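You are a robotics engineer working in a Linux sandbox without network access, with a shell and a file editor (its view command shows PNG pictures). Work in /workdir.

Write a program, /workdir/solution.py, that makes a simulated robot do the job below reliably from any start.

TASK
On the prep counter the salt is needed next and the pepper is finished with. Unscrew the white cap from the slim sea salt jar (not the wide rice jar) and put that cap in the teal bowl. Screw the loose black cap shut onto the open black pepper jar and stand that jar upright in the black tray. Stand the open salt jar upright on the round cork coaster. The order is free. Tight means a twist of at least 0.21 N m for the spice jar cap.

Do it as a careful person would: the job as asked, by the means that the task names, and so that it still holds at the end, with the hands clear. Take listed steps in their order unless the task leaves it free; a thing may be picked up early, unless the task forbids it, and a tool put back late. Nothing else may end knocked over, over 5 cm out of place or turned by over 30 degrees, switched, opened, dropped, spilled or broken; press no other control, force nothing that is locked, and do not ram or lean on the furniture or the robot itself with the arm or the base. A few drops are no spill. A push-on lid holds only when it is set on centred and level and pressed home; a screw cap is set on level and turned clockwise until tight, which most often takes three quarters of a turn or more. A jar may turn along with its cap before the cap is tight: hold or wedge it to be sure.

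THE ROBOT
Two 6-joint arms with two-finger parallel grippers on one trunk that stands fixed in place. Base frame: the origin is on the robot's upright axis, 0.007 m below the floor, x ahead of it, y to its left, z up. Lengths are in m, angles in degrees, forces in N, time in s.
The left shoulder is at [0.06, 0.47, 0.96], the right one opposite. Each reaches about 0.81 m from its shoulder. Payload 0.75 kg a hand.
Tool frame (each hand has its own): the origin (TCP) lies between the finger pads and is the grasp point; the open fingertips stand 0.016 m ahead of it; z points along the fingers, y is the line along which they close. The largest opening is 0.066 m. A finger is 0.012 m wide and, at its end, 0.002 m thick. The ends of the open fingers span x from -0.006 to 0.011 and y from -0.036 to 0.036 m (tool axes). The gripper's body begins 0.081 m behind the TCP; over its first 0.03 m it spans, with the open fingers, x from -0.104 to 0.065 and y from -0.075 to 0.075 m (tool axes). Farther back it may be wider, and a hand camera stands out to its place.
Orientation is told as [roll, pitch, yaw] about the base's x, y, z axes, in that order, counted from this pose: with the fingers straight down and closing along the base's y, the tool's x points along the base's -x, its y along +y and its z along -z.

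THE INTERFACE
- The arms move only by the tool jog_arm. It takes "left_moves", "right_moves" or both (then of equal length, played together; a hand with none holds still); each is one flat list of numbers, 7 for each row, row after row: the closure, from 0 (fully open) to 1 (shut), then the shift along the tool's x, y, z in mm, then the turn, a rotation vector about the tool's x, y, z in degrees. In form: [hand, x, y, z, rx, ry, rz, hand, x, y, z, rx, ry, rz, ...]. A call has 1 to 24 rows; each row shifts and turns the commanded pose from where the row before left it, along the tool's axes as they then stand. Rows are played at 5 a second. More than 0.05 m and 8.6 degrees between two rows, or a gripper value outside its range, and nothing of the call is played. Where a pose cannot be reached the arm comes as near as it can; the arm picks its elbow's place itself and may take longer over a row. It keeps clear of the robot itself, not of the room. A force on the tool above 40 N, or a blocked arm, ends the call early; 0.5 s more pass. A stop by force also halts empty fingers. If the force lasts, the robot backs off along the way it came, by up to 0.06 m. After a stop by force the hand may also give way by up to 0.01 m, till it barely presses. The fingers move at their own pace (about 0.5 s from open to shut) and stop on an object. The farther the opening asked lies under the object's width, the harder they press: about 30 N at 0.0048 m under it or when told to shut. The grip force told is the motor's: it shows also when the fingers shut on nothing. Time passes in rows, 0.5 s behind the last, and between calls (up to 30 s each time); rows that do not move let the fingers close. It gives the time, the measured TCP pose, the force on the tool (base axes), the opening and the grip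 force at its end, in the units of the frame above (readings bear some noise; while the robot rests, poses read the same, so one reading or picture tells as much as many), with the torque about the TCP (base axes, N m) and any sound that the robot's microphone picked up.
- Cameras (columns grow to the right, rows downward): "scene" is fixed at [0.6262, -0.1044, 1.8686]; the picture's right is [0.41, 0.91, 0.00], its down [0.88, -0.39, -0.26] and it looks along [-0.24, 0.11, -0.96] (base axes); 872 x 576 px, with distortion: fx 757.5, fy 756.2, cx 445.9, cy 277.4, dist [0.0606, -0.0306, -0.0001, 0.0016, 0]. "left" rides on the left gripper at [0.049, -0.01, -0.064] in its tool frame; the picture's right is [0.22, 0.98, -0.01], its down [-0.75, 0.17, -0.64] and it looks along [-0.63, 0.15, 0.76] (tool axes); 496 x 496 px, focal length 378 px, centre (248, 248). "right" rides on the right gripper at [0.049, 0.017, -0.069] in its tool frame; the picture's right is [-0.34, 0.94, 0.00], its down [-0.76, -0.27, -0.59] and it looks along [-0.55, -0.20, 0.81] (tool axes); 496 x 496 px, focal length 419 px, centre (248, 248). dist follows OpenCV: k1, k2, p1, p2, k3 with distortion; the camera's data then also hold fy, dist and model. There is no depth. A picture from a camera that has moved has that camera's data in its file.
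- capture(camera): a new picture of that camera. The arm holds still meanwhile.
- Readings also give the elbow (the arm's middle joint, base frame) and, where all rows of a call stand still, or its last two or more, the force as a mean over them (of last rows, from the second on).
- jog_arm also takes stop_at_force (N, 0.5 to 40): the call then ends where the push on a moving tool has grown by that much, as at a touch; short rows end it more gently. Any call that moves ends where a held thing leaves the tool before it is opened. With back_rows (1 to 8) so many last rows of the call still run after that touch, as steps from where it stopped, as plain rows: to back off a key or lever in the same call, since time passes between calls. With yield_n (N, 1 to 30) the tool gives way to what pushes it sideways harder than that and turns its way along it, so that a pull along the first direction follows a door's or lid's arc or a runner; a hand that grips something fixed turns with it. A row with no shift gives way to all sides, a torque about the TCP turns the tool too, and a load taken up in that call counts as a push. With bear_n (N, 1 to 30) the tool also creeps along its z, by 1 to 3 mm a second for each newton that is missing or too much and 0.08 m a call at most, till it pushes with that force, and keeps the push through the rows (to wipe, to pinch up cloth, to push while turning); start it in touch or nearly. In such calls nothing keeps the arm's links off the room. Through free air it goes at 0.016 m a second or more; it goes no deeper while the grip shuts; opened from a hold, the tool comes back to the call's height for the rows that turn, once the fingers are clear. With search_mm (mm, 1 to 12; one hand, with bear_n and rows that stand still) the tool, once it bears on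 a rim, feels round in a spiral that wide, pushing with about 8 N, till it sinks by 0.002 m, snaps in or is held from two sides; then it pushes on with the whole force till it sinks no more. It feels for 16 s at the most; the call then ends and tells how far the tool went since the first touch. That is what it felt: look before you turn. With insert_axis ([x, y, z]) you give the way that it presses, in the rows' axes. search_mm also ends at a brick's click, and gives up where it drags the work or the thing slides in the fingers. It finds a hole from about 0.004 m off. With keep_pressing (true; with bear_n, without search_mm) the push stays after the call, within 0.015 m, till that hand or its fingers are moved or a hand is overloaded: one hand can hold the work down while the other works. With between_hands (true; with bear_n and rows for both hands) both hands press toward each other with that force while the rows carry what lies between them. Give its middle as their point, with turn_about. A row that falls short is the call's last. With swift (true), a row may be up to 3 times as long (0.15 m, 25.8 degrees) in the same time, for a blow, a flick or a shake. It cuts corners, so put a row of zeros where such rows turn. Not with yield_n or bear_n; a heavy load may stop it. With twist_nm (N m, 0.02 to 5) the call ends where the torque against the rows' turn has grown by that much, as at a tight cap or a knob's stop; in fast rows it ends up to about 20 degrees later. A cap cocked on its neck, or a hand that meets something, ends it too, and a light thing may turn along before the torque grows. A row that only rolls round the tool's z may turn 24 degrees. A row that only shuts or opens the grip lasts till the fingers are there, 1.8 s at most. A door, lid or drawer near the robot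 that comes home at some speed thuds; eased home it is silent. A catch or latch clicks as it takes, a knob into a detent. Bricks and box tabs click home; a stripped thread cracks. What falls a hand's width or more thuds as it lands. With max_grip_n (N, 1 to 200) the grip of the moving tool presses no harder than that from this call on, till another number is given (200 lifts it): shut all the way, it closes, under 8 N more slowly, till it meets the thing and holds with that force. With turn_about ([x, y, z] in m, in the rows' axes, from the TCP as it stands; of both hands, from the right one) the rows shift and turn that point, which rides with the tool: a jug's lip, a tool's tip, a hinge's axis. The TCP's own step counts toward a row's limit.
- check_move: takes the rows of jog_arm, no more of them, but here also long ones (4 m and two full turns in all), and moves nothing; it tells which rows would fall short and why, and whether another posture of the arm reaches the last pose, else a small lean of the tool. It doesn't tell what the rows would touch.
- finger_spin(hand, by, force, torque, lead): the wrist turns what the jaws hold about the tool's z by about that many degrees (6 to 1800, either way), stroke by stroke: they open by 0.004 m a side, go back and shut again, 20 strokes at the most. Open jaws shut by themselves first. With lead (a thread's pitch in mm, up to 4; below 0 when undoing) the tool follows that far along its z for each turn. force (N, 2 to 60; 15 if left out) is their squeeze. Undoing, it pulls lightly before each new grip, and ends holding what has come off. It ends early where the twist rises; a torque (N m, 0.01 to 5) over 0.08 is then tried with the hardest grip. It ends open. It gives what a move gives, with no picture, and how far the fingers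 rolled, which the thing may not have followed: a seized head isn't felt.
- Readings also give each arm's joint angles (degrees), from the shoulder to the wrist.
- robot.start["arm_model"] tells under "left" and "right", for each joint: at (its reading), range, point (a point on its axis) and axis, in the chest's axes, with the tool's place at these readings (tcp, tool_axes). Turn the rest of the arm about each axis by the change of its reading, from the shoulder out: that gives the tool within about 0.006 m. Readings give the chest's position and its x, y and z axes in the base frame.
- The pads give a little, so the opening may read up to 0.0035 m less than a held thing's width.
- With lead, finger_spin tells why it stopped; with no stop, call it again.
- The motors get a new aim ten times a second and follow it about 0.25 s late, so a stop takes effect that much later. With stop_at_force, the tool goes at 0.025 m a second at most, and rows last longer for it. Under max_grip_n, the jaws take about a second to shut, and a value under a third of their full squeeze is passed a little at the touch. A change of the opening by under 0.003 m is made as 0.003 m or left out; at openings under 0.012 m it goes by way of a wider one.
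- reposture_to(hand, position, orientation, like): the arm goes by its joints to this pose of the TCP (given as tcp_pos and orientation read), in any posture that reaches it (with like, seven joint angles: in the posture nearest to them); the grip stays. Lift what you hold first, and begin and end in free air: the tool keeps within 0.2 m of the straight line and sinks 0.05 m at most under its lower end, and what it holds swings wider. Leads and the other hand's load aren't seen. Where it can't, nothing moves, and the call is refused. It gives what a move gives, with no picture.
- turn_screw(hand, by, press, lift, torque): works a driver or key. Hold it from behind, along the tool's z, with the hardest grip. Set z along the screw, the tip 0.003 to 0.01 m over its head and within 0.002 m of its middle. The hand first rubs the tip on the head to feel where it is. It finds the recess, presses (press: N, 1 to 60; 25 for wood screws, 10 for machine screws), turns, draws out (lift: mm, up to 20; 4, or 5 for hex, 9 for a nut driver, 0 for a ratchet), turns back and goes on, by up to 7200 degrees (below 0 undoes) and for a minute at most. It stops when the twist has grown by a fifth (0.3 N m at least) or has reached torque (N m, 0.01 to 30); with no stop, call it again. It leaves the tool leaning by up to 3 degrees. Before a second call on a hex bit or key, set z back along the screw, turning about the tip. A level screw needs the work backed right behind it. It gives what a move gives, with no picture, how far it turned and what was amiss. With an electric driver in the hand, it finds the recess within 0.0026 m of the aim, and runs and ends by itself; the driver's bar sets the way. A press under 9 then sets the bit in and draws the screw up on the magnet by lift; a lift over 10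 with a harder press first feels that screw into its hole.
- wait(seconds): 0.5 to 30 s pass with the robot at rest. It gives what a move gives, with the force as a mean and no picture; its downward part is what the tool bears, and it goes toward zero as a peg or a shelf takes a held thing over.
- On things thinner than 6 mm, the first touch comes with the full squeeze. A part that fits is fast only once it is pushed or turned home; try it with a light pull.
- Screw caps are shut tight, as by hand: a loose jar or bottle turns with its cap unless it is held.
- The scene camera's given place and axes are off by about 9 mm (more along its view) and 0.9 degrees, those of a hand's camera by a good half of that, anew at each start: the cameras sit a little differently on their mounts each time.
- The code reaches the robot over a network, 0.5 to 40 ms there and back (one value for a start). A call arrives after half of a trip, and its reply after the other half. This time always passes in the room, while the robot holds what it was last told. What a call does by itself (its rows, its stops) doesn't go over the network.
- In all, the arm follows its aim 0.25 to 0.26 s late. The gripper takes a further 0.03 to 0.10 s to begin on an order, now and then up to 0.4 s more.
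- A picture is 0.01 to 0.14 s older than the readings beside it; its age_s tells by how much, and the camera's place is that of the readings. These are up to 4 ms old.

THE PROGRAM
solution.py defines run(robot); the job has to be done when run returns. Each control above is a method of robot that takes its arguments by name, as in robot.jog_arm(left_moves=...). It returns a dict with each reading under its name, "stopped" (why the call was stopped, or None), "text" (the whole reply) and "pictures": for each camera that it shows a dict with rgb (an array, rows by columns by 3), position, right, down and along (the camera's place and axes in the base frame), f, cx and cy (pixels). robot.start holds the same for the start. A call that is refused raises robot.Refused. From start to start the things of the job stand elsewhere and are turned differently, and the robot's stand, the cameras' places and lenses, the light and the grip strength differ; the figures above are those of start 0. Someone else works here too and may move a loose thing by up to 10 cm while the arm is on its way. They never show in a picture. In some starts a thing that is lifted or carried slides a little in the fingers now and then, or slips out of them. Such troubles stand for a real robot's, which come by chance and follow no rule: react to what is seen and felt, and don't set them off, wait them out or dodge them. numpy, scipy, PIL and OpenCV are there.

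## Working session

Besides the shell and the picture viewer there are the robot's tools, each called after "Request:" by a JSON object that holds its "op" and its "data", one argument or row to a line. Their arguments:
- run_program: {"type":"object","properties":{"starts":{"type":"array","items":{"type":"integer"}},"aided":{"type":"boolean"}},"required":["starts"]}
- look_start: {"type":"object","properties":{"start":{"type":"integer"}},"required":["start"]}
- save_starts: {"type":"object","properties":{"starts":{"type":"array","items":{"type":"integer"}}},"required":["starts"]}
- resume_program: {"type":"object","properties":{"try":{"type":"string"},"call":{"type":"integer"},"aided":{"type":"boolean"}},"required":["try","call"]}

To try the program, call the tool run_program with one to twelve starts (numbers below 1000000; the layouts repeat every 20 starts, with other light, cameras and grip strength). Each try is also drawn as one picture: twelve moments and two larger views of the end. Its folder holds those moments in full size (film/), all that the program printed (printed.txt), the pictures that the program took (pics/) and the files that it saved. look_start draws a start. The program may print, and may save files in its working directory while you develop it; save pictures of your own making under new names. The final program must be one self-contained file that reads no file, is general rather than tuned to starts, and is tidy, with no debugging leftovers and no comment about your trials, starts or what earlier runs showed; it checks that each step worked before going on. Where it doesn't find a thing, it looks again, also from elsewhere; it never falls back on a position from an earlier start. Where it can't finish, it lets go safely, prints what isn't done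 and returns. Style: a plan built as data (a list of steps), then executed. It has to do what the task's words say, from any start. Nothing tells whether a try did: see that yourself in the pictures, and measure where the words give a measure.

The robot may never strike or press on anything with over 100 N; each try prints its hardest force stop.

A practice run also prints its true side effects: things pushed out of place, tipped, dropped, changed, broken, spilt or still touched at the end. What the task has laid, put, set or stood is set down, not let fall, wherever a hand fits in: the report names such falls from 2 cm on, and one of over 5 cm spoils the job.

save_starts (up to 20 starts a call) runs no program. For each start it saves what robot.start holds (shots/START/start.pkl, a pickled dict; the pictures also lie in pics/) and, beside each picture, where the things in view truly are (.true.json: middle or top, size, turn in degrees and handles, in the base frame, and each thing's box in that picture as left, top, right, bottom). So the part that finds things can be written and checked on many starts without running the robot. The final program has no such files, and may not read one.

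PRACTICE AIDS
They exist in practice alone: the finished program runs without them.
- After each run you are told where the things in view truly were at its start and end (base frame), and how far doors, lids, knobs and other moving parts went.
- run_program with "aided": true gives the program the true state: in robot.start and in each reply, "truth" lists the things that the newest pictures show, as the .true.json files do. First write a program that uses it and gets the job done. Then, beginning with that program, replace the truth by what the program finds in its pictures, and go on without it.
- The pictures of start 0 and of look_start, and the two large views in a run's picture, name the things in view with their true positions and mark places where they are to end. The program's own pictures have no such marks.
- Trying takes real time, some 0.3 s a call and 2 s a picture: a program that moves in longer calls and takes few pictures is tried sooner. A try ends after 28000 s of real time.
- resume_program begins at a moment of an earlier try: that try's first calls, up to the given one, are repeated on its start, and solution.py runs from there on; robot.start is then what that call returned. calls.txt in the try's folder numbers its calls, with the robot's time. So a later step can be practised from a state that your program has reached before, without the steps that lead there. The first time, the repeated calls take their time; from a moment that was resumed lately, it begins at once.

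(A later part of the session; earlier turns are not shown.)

```bash
cd /workdir && wc -l dev/*.py
```

```text
     8 dev/b1.py
    36 dev/b2.py
    30 dev/b3.py
     9 dev/b4.py
     9 dev/b5.py
    30 dev/b6.py
    23 dev/b7.py
     3 dev/b8.py
    17 dev/base0.py
    26 dev/base1.py
    47 dev/cal1.py
    67 dev/cal2.py
    12 dev/capslip.py
    16 dev/carrystat.py
    14 dev/close.py
     8 dev/crops.py
    24 dev/crops2.py
    46 dev/design.py
     8 dev/ed.py
    17 dev/feat.py
     8 dev/fing0.py
    54 dev/fing1.py
    12 dev/fric.py
    21 dev/fric2.py
    30 dev/gauge.py
    19 dev/gshape.py
     7 dev/hands.py
    29 dev/lib.py
    23 dev/mkdata.py
    11 dev/moved.py
     1 dev/p0_trace.py
   167 dev/p1_core.py
   346 dev/p2_arm.py
   163 dev/p3_calib.py
   309 dev/p4_vision.py
   347 dev/p5_room.py
   348 dev/p6_job.py
    19 dev/pairs.py
    51 dev/reg0.py
    35 dev/reg1.py
    14 dev/seatchk.py
     7 dev/show.py
    14 dev/sing.py
    18 dev/sing2.py
  1690 dev/sol_025.py
    12 dev/t.py
    16 dev/t2.py
    25 dev/tdet.py
     8 dev/tm.py
    11 dev/tmeas.py
    25 dev/tplan.py
    11 dev/track.py
    31 dev/tring.py
    36 dev/tslide.py
     9 dev/v.py
    85 dev/wrap.py
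    28 dev/x10.py
    39 dev/x11.py
    25 dev/x12.py
    13 dev/x13.py
    13 dev/x14.py
    53 dev/x6.py
    15 dev/x7.py
    63 dev/x8.py
    22 dev/x9.py
    56 dev/x_common.py
  4789 total
```

```bash
cd /workdir && cat dev/p1_core.py dev/p2_arm.py
```

```text
"""Open the salt jar, shut the pepper jar and put everything in its place.

One hand holds a jar from the side while the other turns its cap from above.
Lengths are in metres and angles in degrees.
"""
from contextlib import suppress
from dataclasses import astuple, dataclass, replace
from functools import lru_cache

import cv2
import numpy as np
from scipy import ndimage
from scipy.optimize import least_squares
from scipy.spatial.transform import Rotation

UP = np.array([0.0, 0.0, 1.0])
ELBOW = np.array([0.0596, 0.0, 0.3])        # seen from the shoulder, upper arm upright
FOREARM = 0.3
WRIST_TO_TCP = 0.1995
FULL_OPENING = 0.066
CAP_OPENING = 0.054
COMPLIANCE = 13.0                           # degrees that a joint gives for each N on a lever of 1 m a degree
JOINT_PLAY = np.array([0.12, 0.95, 0.28, 0.1, 0.22, 0.1])   # friction's share of a joint's lag
WRIST_FRICTION = 0.08                       # N m that a turning wrist reads with nothing against it
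WRIST_GIVE = 4.0                            # degrees by which it trails for each N m
EASY_STRETCH = 0.53                         # of the wrist; beyond it friction reads as a large force
FULL_STRETCH = 0.597
JOINT_RANGE = np.array([[-100, -60, 24, -150, -90, -168], [100, 66, 155, 150, 123, 168]])
LEAST_DIP = 24.0                            # of a hand that reaches down for a thing
HOLDING_DIP = 12.0                          # of a hand that holds a jar under the other hand
NIMBLE_JOINTS = [0, 4]                      # waist and wrist, which follow small changes best
COUNTER_GUESS = 0.9                         # where the search for the counter's height begins

# The three outline edges of a finger near its tip: tool axes, y counted from the pad.
FINGER_EDGES = np.array([[[15.9, 17.9, -20.7], [8.8, 2.5, 14.8]],
                         [[7.3, -0.1, 16.5], [-2.0, -0.2, 16.2]],
                         [[-1.9, 0.0, 14.8], [-14.5, 3.4, -20.7]]]) / 1000


class Setback(Exception):
    """A step did not work out, but may on another try."""


class Impossible(Exception):
    """A step cannot be done."""


# ---------------------------------------------------------------- geometry

def turn(vector):
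    return Rotation.from_rotvec(vector, degrees=True).as_matrix()


def turn_vector(matrix):
    return Rotation.from_matrix(matrix).as_rotvec(degrees=True)


def cos_sin(angle):
    return np.cos(np.radians(angle)), np.sin(np.radians(angle))


def about_y(angle):
    c, s = cos_sin(angle)
    return np.array([[c, 0, s], [0, 1, 0], [-s, 0, c]])


def about_z(angle):
    c, s = cos_sin(angle)
    return np.array([[c, -s, 0], [s, c, 0], [0, 0, 1]])


def length(vector):
    return np.linalg.norm(vector, axis=-1)


def at_height(xy, z):
    xy = np.asarray(xy, float)[..., :2]
    return np.concatenate([xy, np.broadcast_to(z, xy.shape[:-1])[..., None]], -1)


def circle(radius, z=0.0, count=48):
    return at_height(radius * np.stack(cos_sin(np.arange(count) * 360 / count), -1), z)


def ramp(value, zero, one):
    return np.clip((value - zero) / (one - zero), 0, 1)


def grid(*axes):
    return np.stack(np.meshgrid(*axes, indexing="ij"), -1)


def lattice(*axes):
    return grid(*axes).reshape(-1, len(axes))


# ---------------------------------------------------------------- pictures

def sample(image, pixels):
    return ndimage.map_coordinates(image, [pixels[..., 1], pixels[..., 0]], order=1, mode="nearest")


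class View:
    """A picture with the place and the lens of its camera."""

    def __init__(self, picture):
        self.rgb = np.ascontiguousarray(picture["rgb"], np.uint8)
        self.grey = self.rgb.astype(np.float32).mean(2)
        self.position = np.array(picture["position"], float)
        axes = np.c_[picture["right"], picture["down"], picture["along"]]
        self.axes = Rotation.from_matrix(axes).as_matrix()
        self.lens = np.array([[picture["f"], 0, picture["cx"]],
                              [0, picture.get("fy", picture["f"]), picture["cy"]], [0, 0, 1.0]])
        self.distortion = np.array(picture.get("dist", np.zeros(5)), float)
        self.clear = np.ones(self.grey.shape, np.float32)    # 0 where the robot hides the room

    def pixels(self, local):
        """Pixels of points given in the camera's own axes."""
        depth = np.maximum(local[..., 2], 1e-3)
        x, y = local[..., 0] / depth, local[..., 1] / depth
        if self.distortion.any():
            k1, k2, p1, p2, k3 = self.distortion
            r2 = np.minimum(x * x + y * y, 1.0)
            gain = 1 + r2 * (k1 + r2 * (k2 + r2 * k3))
            x, y = (x * gain + 2 * p1 * x * y + p2 * (r2 + 2 * x * x),
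                    y * gain + 2 * p2 * x * y + p1 * (r2 + 2 * y * y))
        return np.stack([x, y], -1) * np.diag(self.lens)[:2] + self.lens[:2, 2]

    def project(self, points):
        return self.pixels((points - self.position) @ self.axes)

    def inside(self, pixels, margin=2):
        size = np.array(self.grey.shape[::-1])
        return ((pixels >= margin) & (pixels < size - 1 - margin)).all(-1)

    def sees(self, points):
        pixels = self.project(points)
        return self.inside(pixels) & (sample(self.clear, pixels) > 0.99)

    def hide(self, corners):
        """Mark what a convex solid covers as out of sight."""
        local = (corners - self.position) @ self.axes
        if local[:, 2].max() > 0.02:
            outline = cv2.convexHull(np.clip(self.pixels(local), -20000, 20000).astype(np.int32))
            cv2.fillConvexPoly(self.clear, outline, 0)
            cv2.polylines(self.clear, [outline], True, 0, 9)

    def unwarp(self, image, points):
        """The image as it falls on a grid of points in the room."""
        pixels = np.clip(self.project(points), -9, 9999).astype(np.float32)
        return cv2.remap(image, pixels, None, cv2.INTER_LINEAR)


def strongest_edges(image, pixels, normals, reach):
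    """Where the image rises most steeply along each normal, and by how much."""
    steps = np.arange(-reach, reach + 0.01, 0.2)
    along = normals[..., None, :]
    line = pixels[..., None, :] + steps[:, None] * along
    rise = sample(image, line + along) - sample(image, line - along)
    return pixels + steps[rise.argmax(-1)][..., None] * normals, rise.max(-1)


def soften(errors):
    """Errors in standard deviations, flattened so that outliers count little."""
    return errors / (1 + (errors / 2) ** 2) ** 0.4


# ---------------------------------------------------------------- the arms

def finger_solids(opening):
    """The corners of both fingers, in tool axes."""
    finger = np.r_[lattice([-0.003, 0.01], [0.0, 0.0025], [0.016]),
                   lattice([-0.026, 0.036], [0.005, 0.03], [-0.05]),
                   lattice([-0.026, 0.044], [0.005, 0.03], [-0.075])] + [0, opening / 2, 0]
    return [finger, finger * [1, -1, 1]]


RAIL = lattice([-0.033, 0.033], [-0.075, 0.075], [-0.103, -0.081])
BRACKET = np.r_[lattice([-0.104], [-0.023, 0.023], [-0.101]), lattice([-0.114, -0.03], [-0.023, 0.023], [-0.119, -0.14])]
HOUSING = lattice([-0.035, 0.035], [-0.035, 0.035], [-0.26, -0.103])
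CUBE = lattice([-1, 1], [-1, 1], [-1, 1])


def least_turns(levers, shift):
    """The smallest turns of joints with these levers that shift the TCP by about that much."""
    return levers.T @ np.linalg.solve(levers @ levers.T + 1.5e-6 * np.eye(3), shift)


@dataclass(frozen=True)
class Pose:
    """A tool pose. The fingers point away from the shoulder, `skew` degrees to the left and `dip` downward."""
    position: np.ndarray
    dip: float = 90.0
    roll: float = 0.0
    skew: float = 0.0

    def towards(self, other, share):
        return Pose(*[own + share * (its - own) for own, its in zip(astuple(self), astuple(other))])

    def shifted(self, shift):
        return replace(self, position=self.position + shift)

    def raised(self, height):
        return self.shifted(height * UP)


class Arm:
    """One arm: its kinematics, its calibration and its moves."""

    def __init__(self, robot, name, readings):
        self.robot, self.name, self.readings = robot, name, readings
        self.side = 1 if name == "right" else -1
        self.signs = np.array([self.side, 1, 1, self.side, 1, self.side])
        self.told_shoulder = np.add(robot.start["arm_model"][name]["point"][1], readings["chest position"])
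        self.shift = np.zeros(3)            # the shoulder's true place less the one that is told
        self.offsets = np.zeros(6)          # true joint angles less those that are read
        self.mount_error = np.zeros(6)      # the camera's true shift and turn on its bracket
        self.aim = self.joints()
        self.heading = np.zeros(6)          # the way that each joint last went
        self.opening = FULL_OPENING
        self.goal = Pose(self.frame()[0], roll=self.aim[5])
        self.home = Pose(np.array([0.3, self.told_shoulder[1], 1.15]))
        self.stopped = None
        self.load = None                    # what it carries, with the foot in tool axes
        self.grip = None                    # the pose in which it took that
        self.last_look = None               # its camera's view of that, and where it then was
        view = View(robot.start["pictures"][name])
        position, axes = self.read_frame()
        self.mount = axes.T @ (view.position - position), axes.T @ view.axes

    @property
    def shoulder(self):
        return self.told_shoulder + self.shift

    def read(self, what):
        return np.array(self.readings[f"{self.name}_{what}"], float)

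    def read_frame(self):
        axes = Rotation.from_euler("xyz", self.read("orientation"), degrees=True).as_matrix()
        return self.read("tcp_pos"), axes @ about_y(180)

    def chain(self, joints):
        """Elbow, wrist and tool axes at these joint angles."""
        upper = about_z(joints[0]) @ about_y(joints[1])
        lower = upper @ about_y(joints[2])
        elbow = self.shoulder + upper @ ELBOW
        axes = lower @ about_z(joints[3]) @ about_y(joints[4]) @ about_z(joints[5])
        return elbow, elbow + FOREARM * lower[:, 2], axes

    def forward(self, joints):
        _, wrist, axes = self.chain(joints)
        return wrist + WRIST_TO_TCP * axes[:, 2], axes

    def levers(self, joints):
        """How far the TCP goes for one degree of each joint."""
        return np.array([self.forward(joints + step)[0] - self.forward(joints - step)[0]
                         for step in np.eye(6) / 2]).T

    def joints(self):
        """The joint readings, sharpened by the finer reading of the TCP."""
        joints = self.read("joint angles")[[0, 1, 3, 4, 5, 6]] * self.signs
        miss = self.read("tcp_pos") + self.shift - self.forward(joints)[0]
        return joints + least_turns(self.levers(joints), miss)

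    def frame(self):
        """The tool's true position and axes."""
        return self.forward(self.joints() + self.offsets)

    def true_mount(self, error):
        return self.mount[0] + error[:3], turn(error[3:]) @ self.mount[1]

    def camera_frame(self, told, joints):
        """The camera's true position and axes, from those that its picture tells."""
        read_position, read_axes = self.forward(joints)
        position, axes = self.forward(joints + self.offsets)
        told_axes = told[1] @ self.mount[1].T
        position = position + told[0] + self.shift - told_axes @ self.mount[0] - read_position
        axes = axes @ read_axes.T @ told_axes
        shift, tilt = self.true_mount(self.mount_error)
        return position + axes @ shift, axes @ tilt

    def misreading(self):
        """How far the TCP is from where it is read while the hand hangs straight ahead."""
        joints = np.array([0, 0, 90, 0, 90, 0])
        return self.forward(joints + self.offsets)[0] - self.forward(joints)[0] + self.shift

    def hand_solids(self, opening):
        lens, axes = self.true_mount(self.mount_error)
        return finger_solids(opening) + [RAIL, BRACKET, HOUSING, lens - 0.018 * axes[:, 2] + 0.01 * CUBE]

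    @lru_cache
    def skin(self, opening):
        """Points all over the hand, in tool axes."""
        shares = np.linspace(0, 0.5, 5)[:, None, None, None]
        points = np.concatenate([(corners + shares * (corners[:, None] - corners)).reshape(-1, 3)
                                 for corners in self.hand_solids(opening)])
        return points[np.unique(np.round(points / 0.008), axis=0, return_index=True)[1]]

    def solids(self):
        """The corners of the arm's parts as it stands: the fingers first."""
        position, axes = self.frame()
        elbow, wrist, _ = self.chain(self.joints() + self.offsets)
        thickness = 0.04 * CUBE @ about_z(self.bearing(wrist)).T
        return ([position + part @ axes.T for part in self.hand_solids(self.read("width")) + [RAIL + 0.02 * UP]]
                + [np.r_[elbow + thickness, end + thickness] for end in (wrist, self.shoulder)])

    def bearing(self, position):
        away = np.asarray(position)[..., :2] - self.shoulder[:2]
        return np.degrees(np.arctan2(away[..., 1], away[..., 0]))

    def axes_at(self, pose):
        return about_z(self.bearing(pose.position) + pose.skew) @ about_y(90 + pose.dip) @ about_z(pose.roll)

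    def wrist_at(self, pose):
        return pose.position - WRIST_TO_TCP * self.axes_at(pose)[:, 2]

    def inverse(self, pose):
        """The true joint angles for a pose. The wrist is bent upward for nearly level fingers, else downward."""
        wrist = self.wrist_at(pose)
        waist, away = self.bearing(wrist), wrist - self.shoulder
        upper, crook = length(ELBOW), np.arctan2(ELBOW[0], ELBOW[2])
        bend = np.arccos(np.clip((away @ away - upper ** 2 - FOREARM ** 2) / (2 * upper * FOREARM), -1, 1))
        lean = (np.arctan2(length(away[:2]), away[2])
                - np.arctan2(FOREARM * np.sin(bend), upper + FOREARM * np.cos(bend)))
        hand = (about_z(waist) @ about_y(np.degrees(lean + bend))).T @ self.axes_at(pose)
        way = 1 if pose.dip > (HOLDING_DIP + LEAST_DIP) / 2 else -1
        return np.r_[waist, np.degrees([lean - crook, bend + crook,
                                        np.arctan2(way * hand[1, 2], way * hand[0, 2]),
                                        way * np.arccos(min(hand[2, 2], 1)),
                                        np.arctan2(way * hand[2, 1], -way * hand[2, 0])])]

    def stretch(self, pose):
        """How far the wrist is from the shoulder."""
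        return length(self.wrist_at(pose) - [self.shoulder, self.told_shoulder]).max()

    def reaches(self, pose):
        """Whether a pose leaves elbow and wrist bent, as they must be for the readings to hold."""
        joints = self.inverse(pose) - self.offsets
        return (self.stretch(pose) < FULL_STRETCH and abs(joints[4]) > 20
                and ((JOINT_RANGE[0] < joints) & (joints < JOINT_RANGE[1])).all())

    def above(self, pose, height):
        """A pose over another, with less dip where the elbow would else have to straighten."""
        stretch, pose = max(self.stretch(pose), EASY_STRETCH) + 1e-6, pose.raised(height)
        if pose.dip <= LEAST_DIP or self.stretch(pose) <= stretch:
            return pose
        dips = np.linspace(LEAST_DIP, pose.dip, 15)
        return replace(pose, dip=np.interp(stretch, [self.stretch(replace(pose, dip=dip)) for dip in dips], dips))

    def call(self, control, **arguments):
        try:
            reply = control(**arguments)
        except self.robot.Refused as refusal:
            reply = {"stopped": f"refused ({refusal})"}
        self.readings.update(reply)
        self.stopped = reply["stopped"]
        if self.stopped or "out of reach" in reply["text"]:
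            self.aim, self.heading = self.joints(), np.zeros(6)
            return False
        return True

    def play(self, aims, **options):
        """Lead the motors through these joint angles. Tells whether they got to the end."""
        closure = float(np.clip(1 - self.opening / FULL_OPENING, 0, 1))
        for first in range(0, len(aims), 24):
            rows = []
            for aim in aims[first:first + 24]:
                (start, axes), (end, end_axes) = self.forward(self.aim), self.forward(aim)
                rows += [closure, *(1000 * axes.T @ (end - start)), *turn_vector(axes.T @ end_axes)]
                self.aim = aim
            if not self.call(self.robot.jog_arm, **{f"{self.name}_moves": [float(v) for v in rows]}, **options):
                return False
        return True

    def advance(self, changes, trim=0.0, **options):
        """Turn the joints by one change after another, taking up the friction where one reverses."""
        aims = [self.aim]
        for change in changes:
            heading = np.where(abs(change) > 0.02, np.sign(change), self.heading)
            aims.append(aims[-1] + change + trim / len(changes) + (heading - self.heading) * JOINT_PLAY)
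            self.heading = heading
        return self.play(aims[1:] + aims[-1:], **options)

    def swing(self, pose):
        """Go to a pose by the joints, through free air."""
        aim = self.inverse(pose) - self.offsets
        position, axes = self.forward(aim)
        angles = Rotation.from_matrix(axes @ about_y(180)).as_euler("xyz", degrees=True)
        heading, self.goal = np.clip(aim - self.aim, -1, 1), pose
        for _ in range(2):
            if self.call(self.robot.reposture_to, hand=self.name, position=(position - self.shift).tolist(),
                         orientation=angles.tolist(), like=np.insert(aim * self.signs, 2, 0).tolist()):
                self.aim, self.heading = aim, heading
                self.play([aim])
                return
        self.fall_short()

    def glide(self, pose, pace=0.015):
        """Go to a pose on a straight line, `pace` metres a row."""
        start, self.goal = self.goal, pose
        stray = self.stray(start.raised(max(self.frame()[0][2] - start.position[2], 0)))
        angle = length(np.subtract(astuple(pose)[1:], astuple(start)[1:])) + length(stray)
        count = int(np.ceil(max(length(pose.position - start.position) / pace, angle / 4.5, 1)))
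        path = [self.inverse(start.towards(pose, share)) for share in np.linspace(0, 1, count + 1)]
        if not self.advance(np.diff(path, axis=0), stray):
            self.fall_short()

    def stray(self, pose):
        """By how much the joints miss a pose."""
        return self.inverse(pose) - self.joints() - self.offsets

    def fall_short(self):
        self.goal = self.pose()
        raise Setback(f"the {self.name} arm fell short: {self.stopped or 'out of reach'}")

    def pose(self):
        """The goal, with the position and dip that the tool truly has."""
        position, axes = self.frame()
        ahead, _, up = axes[:, 2] @ about_z(self.bearing(position) + self.goal.skew)
        return replace(self.goal, position=position, dip=np.degrees(np.arctan2(-up, ahead)))

    def step_down(self, pose, step):
        """Sink by a step towards a pose, correcting what is amiss sideways. Returns how far the tool sank."""
        now = self.pose()
        height = now.position[2] - pose.position[2]
        level, below = self.above(pose, height), self.above(pose, height - step)
        change = self.inverse(below) - self.inverse(level)
        if step > 0.01:
            change += 0.7 * self.stray(level)
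        else:
            levers = self.levers(self.inverse(now))[:, NIMBLE_JOINTS]
            change[NIMBLE_JOINTS] += 0.75 * least_turns(levers, level.position - now.position)
        self.heading = np.clip(self.heading + change / JOINT_PLAY, -1, 1)
        if not self.play([self.aim + change] * 2):
            self.fall_short()
        trace("   descend", self.name, round(step * 1000, 1), round((self.frame()[0][2] - now.position[2] + step) * 1000, 1), ((self.frame()[0] - pose.position) * 1000).round(1), round(self.pose().dip - below.dip, 1), self.read("ft_force"))
        self.goal = self.above(pose, self.frame()[0][2] - pose.position[2])
        return now.position[2] - self.goal.position[2]

    def descend(self, pose, height, feel=0.0):
        """Come straight down to a height above a pose in ever shorter steps, and `feel` farther.

        Tells whether something held the tool back. The push on it is then eased.
        """
        friction, force, held_back, free_aim = 7.0, 0.0, 0.0, self.aim
        for _ in range(70):
            left = self.frame()[0][2] - pose.position[2] - height
            if left < 0.0007 - feel:
                return False
            step, near = np.clip(left / 2.5, 0.0016, 0.02), left < 0.002
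            sunk = self.step_down(pose, step)
            before, force = force, self.read("ft_force")[2]
            held_back += step - sunk
            if sunk > 0.3 * step or min(before, force) < 3:
                held_back, free_aim = 0.0, self.aim
            if force > friction + (4 if near else 10) or held_back > (0.009 if near else 0.015):
                self.play([free_aim] * 2)
                return True
            if not near:
                friction = np.clip(force, friction, min(friction + 1, 12))
        raise Setback(f"the {self.name} hand does not come down")

    def reach_down(self, pose, height=0.0):
        if self.descend(pose, height) and self.frame()[0][2] > pose.position[2] + 0.004:
            raise Setback(f"the {self.name} hand met something on its way down")

    def rise(self, pose):
        """Go up to a pose in spite of the friction, which can even read as a force that stops the arm."""
        for _ in range(8):
            with suppress(Setback):
                self.glide(pose, pace=0.008)
                if self.frame()[0][2] > pose.position[2] - 0.003:
                    return
        self.fall_short()

    def press(self, force):
        """Bear down on what the hand grips by about that many newtons more."""
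        self.play([self.aim - COMPLIANCE * force * share * self.levers(self.inverse(self.goal))[2]
                   for share in (0.25, 0.5, 0.75, 1, 1)])

    def set_opening(self, opening, force=200):
        self.opening = opening
        self.play([self.aim] * 3, max_grip_n=force)
        return float(self.read("width"))

    def take(self, thing):
        """Count a gripped thing as the load. The fingers have drawn it to their middle."""
        position, axes = self.frame()
        self.load, self.grip = replace(thing, foot=axes.T @ (thing.foot - position) * [1, 0, 1]), self.goal

    def carried(self):
        position, axes = self.frame()
        return replace(self.load, foot=position + axes @ self.load.foot)

    def placing(self, foot):
        """The pose that stands the load on another foot."""
        pose = replace(self.grip, position=foot)
        return pose.shifted(-self.axes_at(pose) @ self.load.foot)

    def bears(self):
        """Whether a load is still between the fingers."""
        if self.load and self.set_opening(0) < self.load.kind.radius / 2:
            self.load = None
        return self.load is not None

    def roll_to(self, roll, pace=20, **options):
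        """Turn the wrist alone. Tells whether it got there."""
        count = int(np.ceil(max(abs(roll - self.goal.roll) / pace, 1)))
        change = np.eye(6)[5] * (roll - self.goal.roll) / count
        self.goal = replace(self.goal, roll=roll)
        return self.advance([change] * count, **options)
```

```bash
cd /workdir && cat dev/p5_room.py
```

```text
# ---------------------------------------------------------------- the room

class Room:
    """The counter and the things on it, as the cameras have last shown them."""
    AREA = np.array([[0.22, -0.56], [0.84, 0.5]])
    CELL = 0.002
    LOOKOUTS = [(0.3, 0.2, 1.2, 90), (0.38, 0.12, 1.17, 75), (0.26, 0.4, 1.2, 95), (0.42, 0.32, 1.18, 85)]

    def __init__(self, robot, arms):
        self.robot, self.arms = robot, arms
        self.counter, self.scene_frame, self.edge, self.view = COUNTER_GUESS, None, None, None
        self.things = dict.fromkeys([BLACK_CAP, SALT, PEPPER, *PLACES])
        self.bystanders = []
        self.wary = True        # whether a thing counts as gone when a part view does not show it

    def capture(self, camera):
        return View(self.robot.capture(camera=camera)["pictures"][camera])

    def calibrate(self):
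        calibration = Calibration(self.capture("scene"), self.arms)
        for arm in self.arms:
            for x, y, z, dip, roll, skew in calibration.STATIONS:
                arm.swing(Pose(np.array([x, -arm.side * y, z]), dip, arm.side * roll, arm.side * skew))
                calibration.add(arm, self.capture(arm.name))
            arm.swing(arm.home)
        calibration.solve()
        self.counter, self.scene_frame = calibration.counter, calibration.scene_frame
        self.edge = front_edge(self.scene_view(), self.counter)

    def scene_view(self):
        if self.scene_frame is None:
            raise Impossible("the cameras are not calibrated")
        view = self.capture("scene")
        view.position, view.axes = self.scene_frame
        for arm in self.arms:
            for solid in arm.solids():
                view.hide(solid)
        return view

    def hand_view(self, arm):
        view = self.capture(arm.name)
        view.position, view.axes = arm.camera_frame((view.position, view.axes), arm.joints())
        for finger in arm.solids()[:2]:
            view.hide(finger)
        return view

    def knows(self, kind):
        return self.things.get(kind) is not None and self.things[kind].score > 0

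    def others(self, *kinds):
        return [thing for thing in self.things.values() if thing and thing.kind not in kinds] + self.bystanders

    def change(self, kind, new_kind):
        self.things[new_kind] = replace(self.things.pop(kind), kind=new_kind)

    def margin(self, points):
        """How far points lie behind the counter's front edge."""
        return points[..., 0] - self.edge[0] - self.edge[1] * points[..., 1]

    def search(self, view, kind, area, in_sight, least):
        """The likeliest thing of a kind in an area, stood on what lies under it; or None."""
        for thing in detect(view, self.counter, kind, area, in_sight, least):
            if self.margin(thing.foot) > 0:
                floors = [other.kind.floor for other in self.others(kind) if other.beside(thing.foot) < 0]
                ray = view.position - thing.foot - kind.mark_height * UP
                return replace(thing, foot=thing.foot + max(floors, default=0) * ray / ray[2])
        return None

    def locate(self, view, kind):
        """A thing as a view shows it: unchanged if it is hidden, and with a score of 0 if it is gone."""
        known = self.things[kind]
        if known is None:
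            return self.search(view, kind, self.AREA, kind.least_sight, 0.6)
        near = self.search(view, kind, square(known.foot, 0.012), 0.3, 0.35)
        score, sight = near.score if near else 0, known.in_sight(view)
        if score < 0.75:
            area = square(known.foot, 0.12) if known.score else self.AREA
            elsewhere = self.search(view, kind, area, kind.least_sight, max(score + 0.2, 0.72))
            if elsewhere:
                return elsewhere
        if near:
            return near if sight > 0.9 else replace(known, score=score)
        return known if sight < (0.4 if self.wary else 0.9) else replace(known, score=0)

    def survey(self):
        """Look at everything through the scene camera. Returns the things that have been moved."""
        self.view = self.scene_view()
        carried = {arm.load.kind: arm.carried() for arm in self.arms if arm.load}
        moved = []
        for kind in CAPS + JARS + PLACES:
            if kind in carried:
                self.things[kind] = carried[kind]
            elif kind in self.things:
                before, self.things[kind] = self.things[kind], self.locate(self.view, kind)
                if before and length(self.things[kind].foot - before.foot) > 0.004 + 0.15 * kind.radius:
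                    moved.append(kind)
            if self.things.get(kind) and kind not in PLACES:
                self.view.hide(self.things[kind].hull())
        return moved

    def watch(self, *kinds):
        """Make sure that nothing has been moved, and that these things are still there."""
        changed = self.survey() + [kind for kind in kinds if not self.knows(kind)]
        if changed:
            raise Setback(f"the {changed[0].name} is not where it was")

    def take_stock(self):
        """A survey that takes in the tall jars which are no part of the job."""
        self.survey()
        self.bystanders = []
        self.bystanders = [thing for kind in BYSTANDERS
                           for thing in detect(self.view, self.counter, kind, self.AREA, kind.least_sight, 0.55)
                           if self.margin(thing.foot) > 0.04 and self.bareness(thing.foot[None]) < 0.8
                           and all(other.beside(thing.foot) > 0.7 * kind.radius for other in self.others())]

    def find(self, *kinds):
        """Look for those of these things whose places are not known, with the hands' cameras too."""
        for kind in kinds:
            if kind not in self.things:
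                raise Impossible(f"there is no {kind.name}")
            if not self.knows(kind):
                self.survey()
            for arm in self.arms:
                self.look_round(arm, kind)
            if not self.knows(kind):
                raise Impossible(f"the {kind.name} is nowhere to be seen")

    def look_round(self, arm, kind):
        for x, y, z, dip in self.LOOKOUTS:
            if not self.knows(kind):
                arm.swing(Pose(np.array([x, -arm.side * y, z]), dip))
                view = self.hand_view(arm)
                self.things[kind] = self.search(view, kind, square(view.position, 0.33), 0.8, 0.65) or self.things[kind]
        if arm.goal is not arm.home:
            arm.swing(arm.home)

    def bareness(self, spots):
        """From 0 to 1, how much the surroundings of each spot look like bare counter."""
        bare = np.nan_to_num(speckledness(self.view, self.counter, self.AREA, self.CELL), nan=0.6)
        cells = (spots[:, :2] - self.AREA[0]) / self.CELL
        return sample(ndimage.uniform_filter(bare, 25), cells[:, ::-1])


# ---------------------------------------------------------------- planning

# Ways to grip a thing: dip, roll, skew.
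JAR_GRIPS = [(dip, 0, skew) for dip in (45, 55, 36, 30, 66, LEAST_DIP) for skew in (0, -20, 20, -40, 40)]
HOLDING_GRIPS = [(HOLDING_DIP, 0, skew) for skew in (-20, 20, -35, 35)]
UPRIGHT_GRIPS = [(90, roll, 0) for roll in (90, -90, 60, -60, 120, -120, 30, -30, 0, 155, -155)]
CAP_GRIPS = UPRIGHT_GRIPS + [(dip, 0, skew) for dip in (70, 60, 50) for skew in (0, -30, 30)]
BOWL_OPENING = 0.046


@dataclass(frozen=True)
class Option:
    """One way to do something. The cost grows as the arm stretches and as the hand comes near other things."""
    cost: float = np.inf
    arm: Arm = None
    pose: Pose = None

    def required(self, purpose):
        if self.cost == np.inf:
            raise Setback(f"no hand can {purpose}")
        return self


def cheapest(options):
    return min([Option(), *options], key=lambda option: option.cost)


def grip_pose(arm, thing, dip, roll, skew):
    """Where the hand is when it grips a standing thing."""
    if thing.kind in CAPS:
        return Pose(thing.foot + (0.019 if dip == 90 else 0.021) * UP, dip, roll, skew)
    lens = arm.true_mount(arm.mount_error)[0]
    lowest = np.dot([lens[0] + 0.018, lens[2] - 0.017], cos_sin(dip)) + 0.006     # keeps the camera off the counter
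    if dip > HOLDING_DIP:
        return Pose(thing.foot + max(0.53 * thing.kind.height, lowest + 0.008) * UP, dip, roll, skew)
    short = -0.004 * np.array(cos_sin(arm.bearing(thing.foot) + skew))
    return Pose(thing.foot + at_height(short, lowest), dip, roll, skew)


def turning_pose(turner, jar, holder, hold):
    """Where a hand is in mid stroke on a jar's cap, turned so that it fits beside the holding hand."""
    height = 0.101 if jar.kind is SALT else 0.109
    return Pose(jar.foot + height * UP, 90, turner.bearing(jar.foot) - holder.bearing(hold.position) - hold.skew)


def holding_hand(hold, counter):
    """Stand-ins for the hand that holds a jar, for the other hand to keep clear of."""
    back = -at_height(cos_sin(hold.arm.bearing(hold.pose.position) + hold.pose.skew), 0)
    return [Thing(Kind("hand", radius, height, None, 0, 0), at_height(hold.pose.position + distance * back, counter))
            for distance, radius, height in ((0.08, 0.08, 0.11), (0.125, 0.045, 0.2), (0.2, 0.05, 0.16),
                                             (0.29, 0.05, 0.2))]


def strain(arm, pose, others, opening=FULL_OPENING):
    """The cost of a pose among other things."""
    if not arm.reaches(pose):
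        return np.inf
    skin = pose.position + arm.skin(opening) @ arm.axes_at(pose).T
    gap = min((other.gap(skin).min() for other in others), default=1)
    if gap < 0.003:
        return np.inf
    return ramp(arm.stretch(pose), 0.52, FULL_STRETCH) ** 2 + 2 * ramp(gap, 0.03, 0.003) ** 2


class Planner:
    """Chooses hands, grips, spots and routes."""
    HANDLING = 0.5          # the cost of picking a thing up at all

    def __init__(self, room):
        self.room, self.arms = room, room.arms

    @staticmethod
    def upright_pick(arm, cap, others):
        """The best grip that keeps a cap square to the tool's axis."""
        poses = [grip_pose(arm, cap, *grip) for grip in UPRIGHT_GRIPS]
        return cheapest(Option(strain(arm, pose, others, CAP_OPENING), arm, pose) for pose in poses)

    @lru_cache
    def into_bowl(self, arm, bowl):
        """How a hand gets a cap lowest into the bowl without touching the rim."""
        middle, others = bowl.foot, self.room.others(WHITE_CAP)
        outward = at_height(cos_sin(arm.bearing(middle)), 0)
        poses = [Pose(middle + shift * outward + height * UP, dip) for height in np.arange(0.035, 0.064, 0.002)
                 for shift in (-0.005, 0, -0.01, 0.005, -0.015, 0.01, -0.02) for dip in range(84, 29, -3)]
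        return cheapest(Option(0.3 * strain(arm, pose, others, BOWL_OPENING)
                               + 50 * (pose.position[2] - middle[2] - 0.035), arm, pose) for pose in poses)

    def transfer(self, thing, foot):
        """The best grip for carrying a thing to another foot."""
        others, options = self.room.others(thing.kind), []
        for arm in self.arms:
            for rank, grip in enumerate(CAP_GRIPS if thing.kind in CAPS else JAR_GRIPS):
                poses = [grip_pose(arm, each, *grip) for each in (thing, replace(thing, foot=foot))]
                if thing.kind in CAPS or all(arm.reaches(pose.raised(0.03)) for pose in poses):
                    cost = self.HANDLING + 0.007 * rank + sum(strain(arm, pose, others) for pose in poses)
                    options.append(Option(cost + 0.5 * length(foot - thing.foot), arm, poses[0]))
        return cheapest(options)

    def goal_foot(self, place):
        return self.room.things[place].foot + place.floor * UP

    def delivery(self, arm, place):
        """How an arm gets its load into or onto a place."""
        if place is BOWL:
            return self.into_bowl(arm, self.room.things[BOWL])
        pose = arm.placing(self.goal_foot(place))
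        return Option(strain(arm, pose, self.room.others(arm.load.kind)), arm, pose)

    def pick_for(self, thing, place):
        """The best grip for bringing a thing to a place in one go."""
        if place is not BOWL:
            return self.transfer(thing, self.goal_foot(place))
        others = self.room.others(thing.kind)
        return cheapest(Option(strain(arm, pose, others) + self.delivery(arm, BOWL).cost, arm, pose)
                        for arm in self.arms for pose in [grip_pose(arm, thing, *grip) for grip in CAP_GRIPS])

    def stopover(self, thing, place):
        """The thing where one hand can take it to a place from: as a rule, where it is."""
        if self.pick_for(thing, place).cost < 3.5:
            return thing
        return self.best_spot(thing, self.room.others(thing.kind), lambda spot: self.pick_for(spot, place).cost)

    def aside(self, arm, others):
        """The nearest good pose in which to set a load down on the counter."""
        below = at_height(arm.carried().foot, self.room.counter)
        poses = [(cost, arm.placing(spot.foot)) for cost, spot in self.free_spots(arm.load.kind, others, below)]
        return cheapest(Option(cost + strain(arm, pose, others) + 5 * length(pose.position - arm.goal.position),
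                               arm, pose) for cost, pose in poses).required(f"set the {arm.load.kind.name} down")

    def teamwork(self, jar, others):
        """The best hold on a jar for the other hand to turn its cap."""
        options = []
        for holder, turner in (self.arms, self.arms[::-1]):
            bowl = self.room.things[BOWL] if jar.kind is SALT else None
            handover = min(self.into_bowl(turner, bowl).cost, 4) if bowl else 0
            for grip in HOLDING_GRIPS:
                hold = grip_pose(holder, jar, *grip)
                turning = turning_pose(turner, jar, holder, hold)
                cost = strain(turner, turning, others) + handover + 0.005 * abs(hold.skew)
                if cost < np.inf and 65 < abs(turning.roll) < 120:
                    options.append(Option(cost + strain(holder, hold, others), holder, hold))
        return cheapest(options)

    def free_spots(self, kind, others, *more):
        """Places on the open counter for a thing, each with a cost for being near the edge or ill seen."""
        spots = at_height(lattice(np.arange(0.3, 0.53, 0.015), np.arange(-0.45, 0.45, 0.015)), self.room.counter)
        spots = np.vstack([spots, *more])
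        space = np.min([other.beside(spots) for other in others], axis=0) - kind.radius
        shown = self.room.view.inside(self.room.view.project(spots + kind.height * UP), 30)
        spots = spots[(space > 0.012) & (self.room.margin(spots) > 0.035) & shown]
        costs = 0.6 * ramp(self.room.margin(spots), 0.09, 0.03) ** 2 + ramp(self.room.bareness(spots), 0.45, 0.1)
        return [(cost, Thing(kind, spot)) for cost, spot in zip(costs, spots)]

    def best_spot(self, thing, others, use):
        """The thing where `use` of it costs least, counting the way there. It may stay where it is."""
        on_counter = thing.foot[2] < self.room.counter + 0.002
        best, least = thing, use(thing) + (0 if on_counter else 1)
        spots = [(cost + use(spot), spot) for cost, spot in self.free_spots(thing.kind, others)]
        for cost, spot in sorted(spots, key=lambda each: each[0]):
            if cost + self.HANDLING + 0.5 * length(spot.foot - thing.foot) < least:
                cost += self.transfer(thing, spot.foot).cost
                if cost < least:
                    best, least = spot, cost
        if least == np.inf:
            raise Impossible(f"there is no room to handle the {thing.kind.name}")
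        return best

    @staticmethod
    def lifted(arm, pose, z):
        """A carrying pose at another height; a jar has to stay upright."""
        height = z - pose.position[2]
        return arm.above(pose, height) if arm.load.kind in CAPS else pose.raised(height)

    def clear_height(self, arm, pose, others):
        """How high the TCP has to be over a pose for hand and load to clear everything."""
        load = replace(arm.load, foot=arm.axes_at(pose) @ arm.load.foot).hull()
        z = self.room.counter + 0.02 - load[:, 2].min()
        for _ in range(2):
            high = self.lifted(arm, pose, z)
            points = high.position + np.r_[arm.skin(BOWL_OPENING) @ arm.axes_at(high).T, load]
            z += max((other.foot[2] + other.kind.height + 0.018 - points[other.beside(points) < 0.012, 2]).max(initial=0)
                     for other in others)
        return z

    def route(self, arm, target, others):
        """Level legs, each a first and a last pose, that carry a load low to above a target."""
        way = (target.position - arm.goal.position) * [1, 1, 0]
        if length(way) < 0.005 and arm.goal.position[2] > target.position[2] - 0.005:
            return []
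        across = np.cross(UP, way) / max(length(way), 0.1)
        routes = []
        for bulge in (0, 0.03, -0.03, 0.06, -0.06, 0.1, -0.1, 0.15, -0.15):
            poses = [arm.goal.towards(target, share).shifted(bulge * np.sin(np.pi * share) * across)
                     for share in np.linspace(0, 1, int(np.hypot(length(way), 2 * bulge) / 0.09) + 2)]
            legs, cost = [], 0.15 * abs(bulge)
            for first, last in zip(poses, poses[1:]):
                z = max(self.clear_height(arm, first.towards(last, share), others) for share in np.linspace(0, 1, 6))
                legs.append([self.lifted(arm, pose, z) for pose in (first, last)])
                cost += (not arm.reaches(legs[-1][1])) + 0.1 * ramp(self.room.margin(last.position), 0.04, 0)
            heights = [last.position[2] for _, last in legs]
            routes.append((cost + np.mean(heights) + max(heights), legs))
        return min(routes, key=lambda each: each[0])[1]
```

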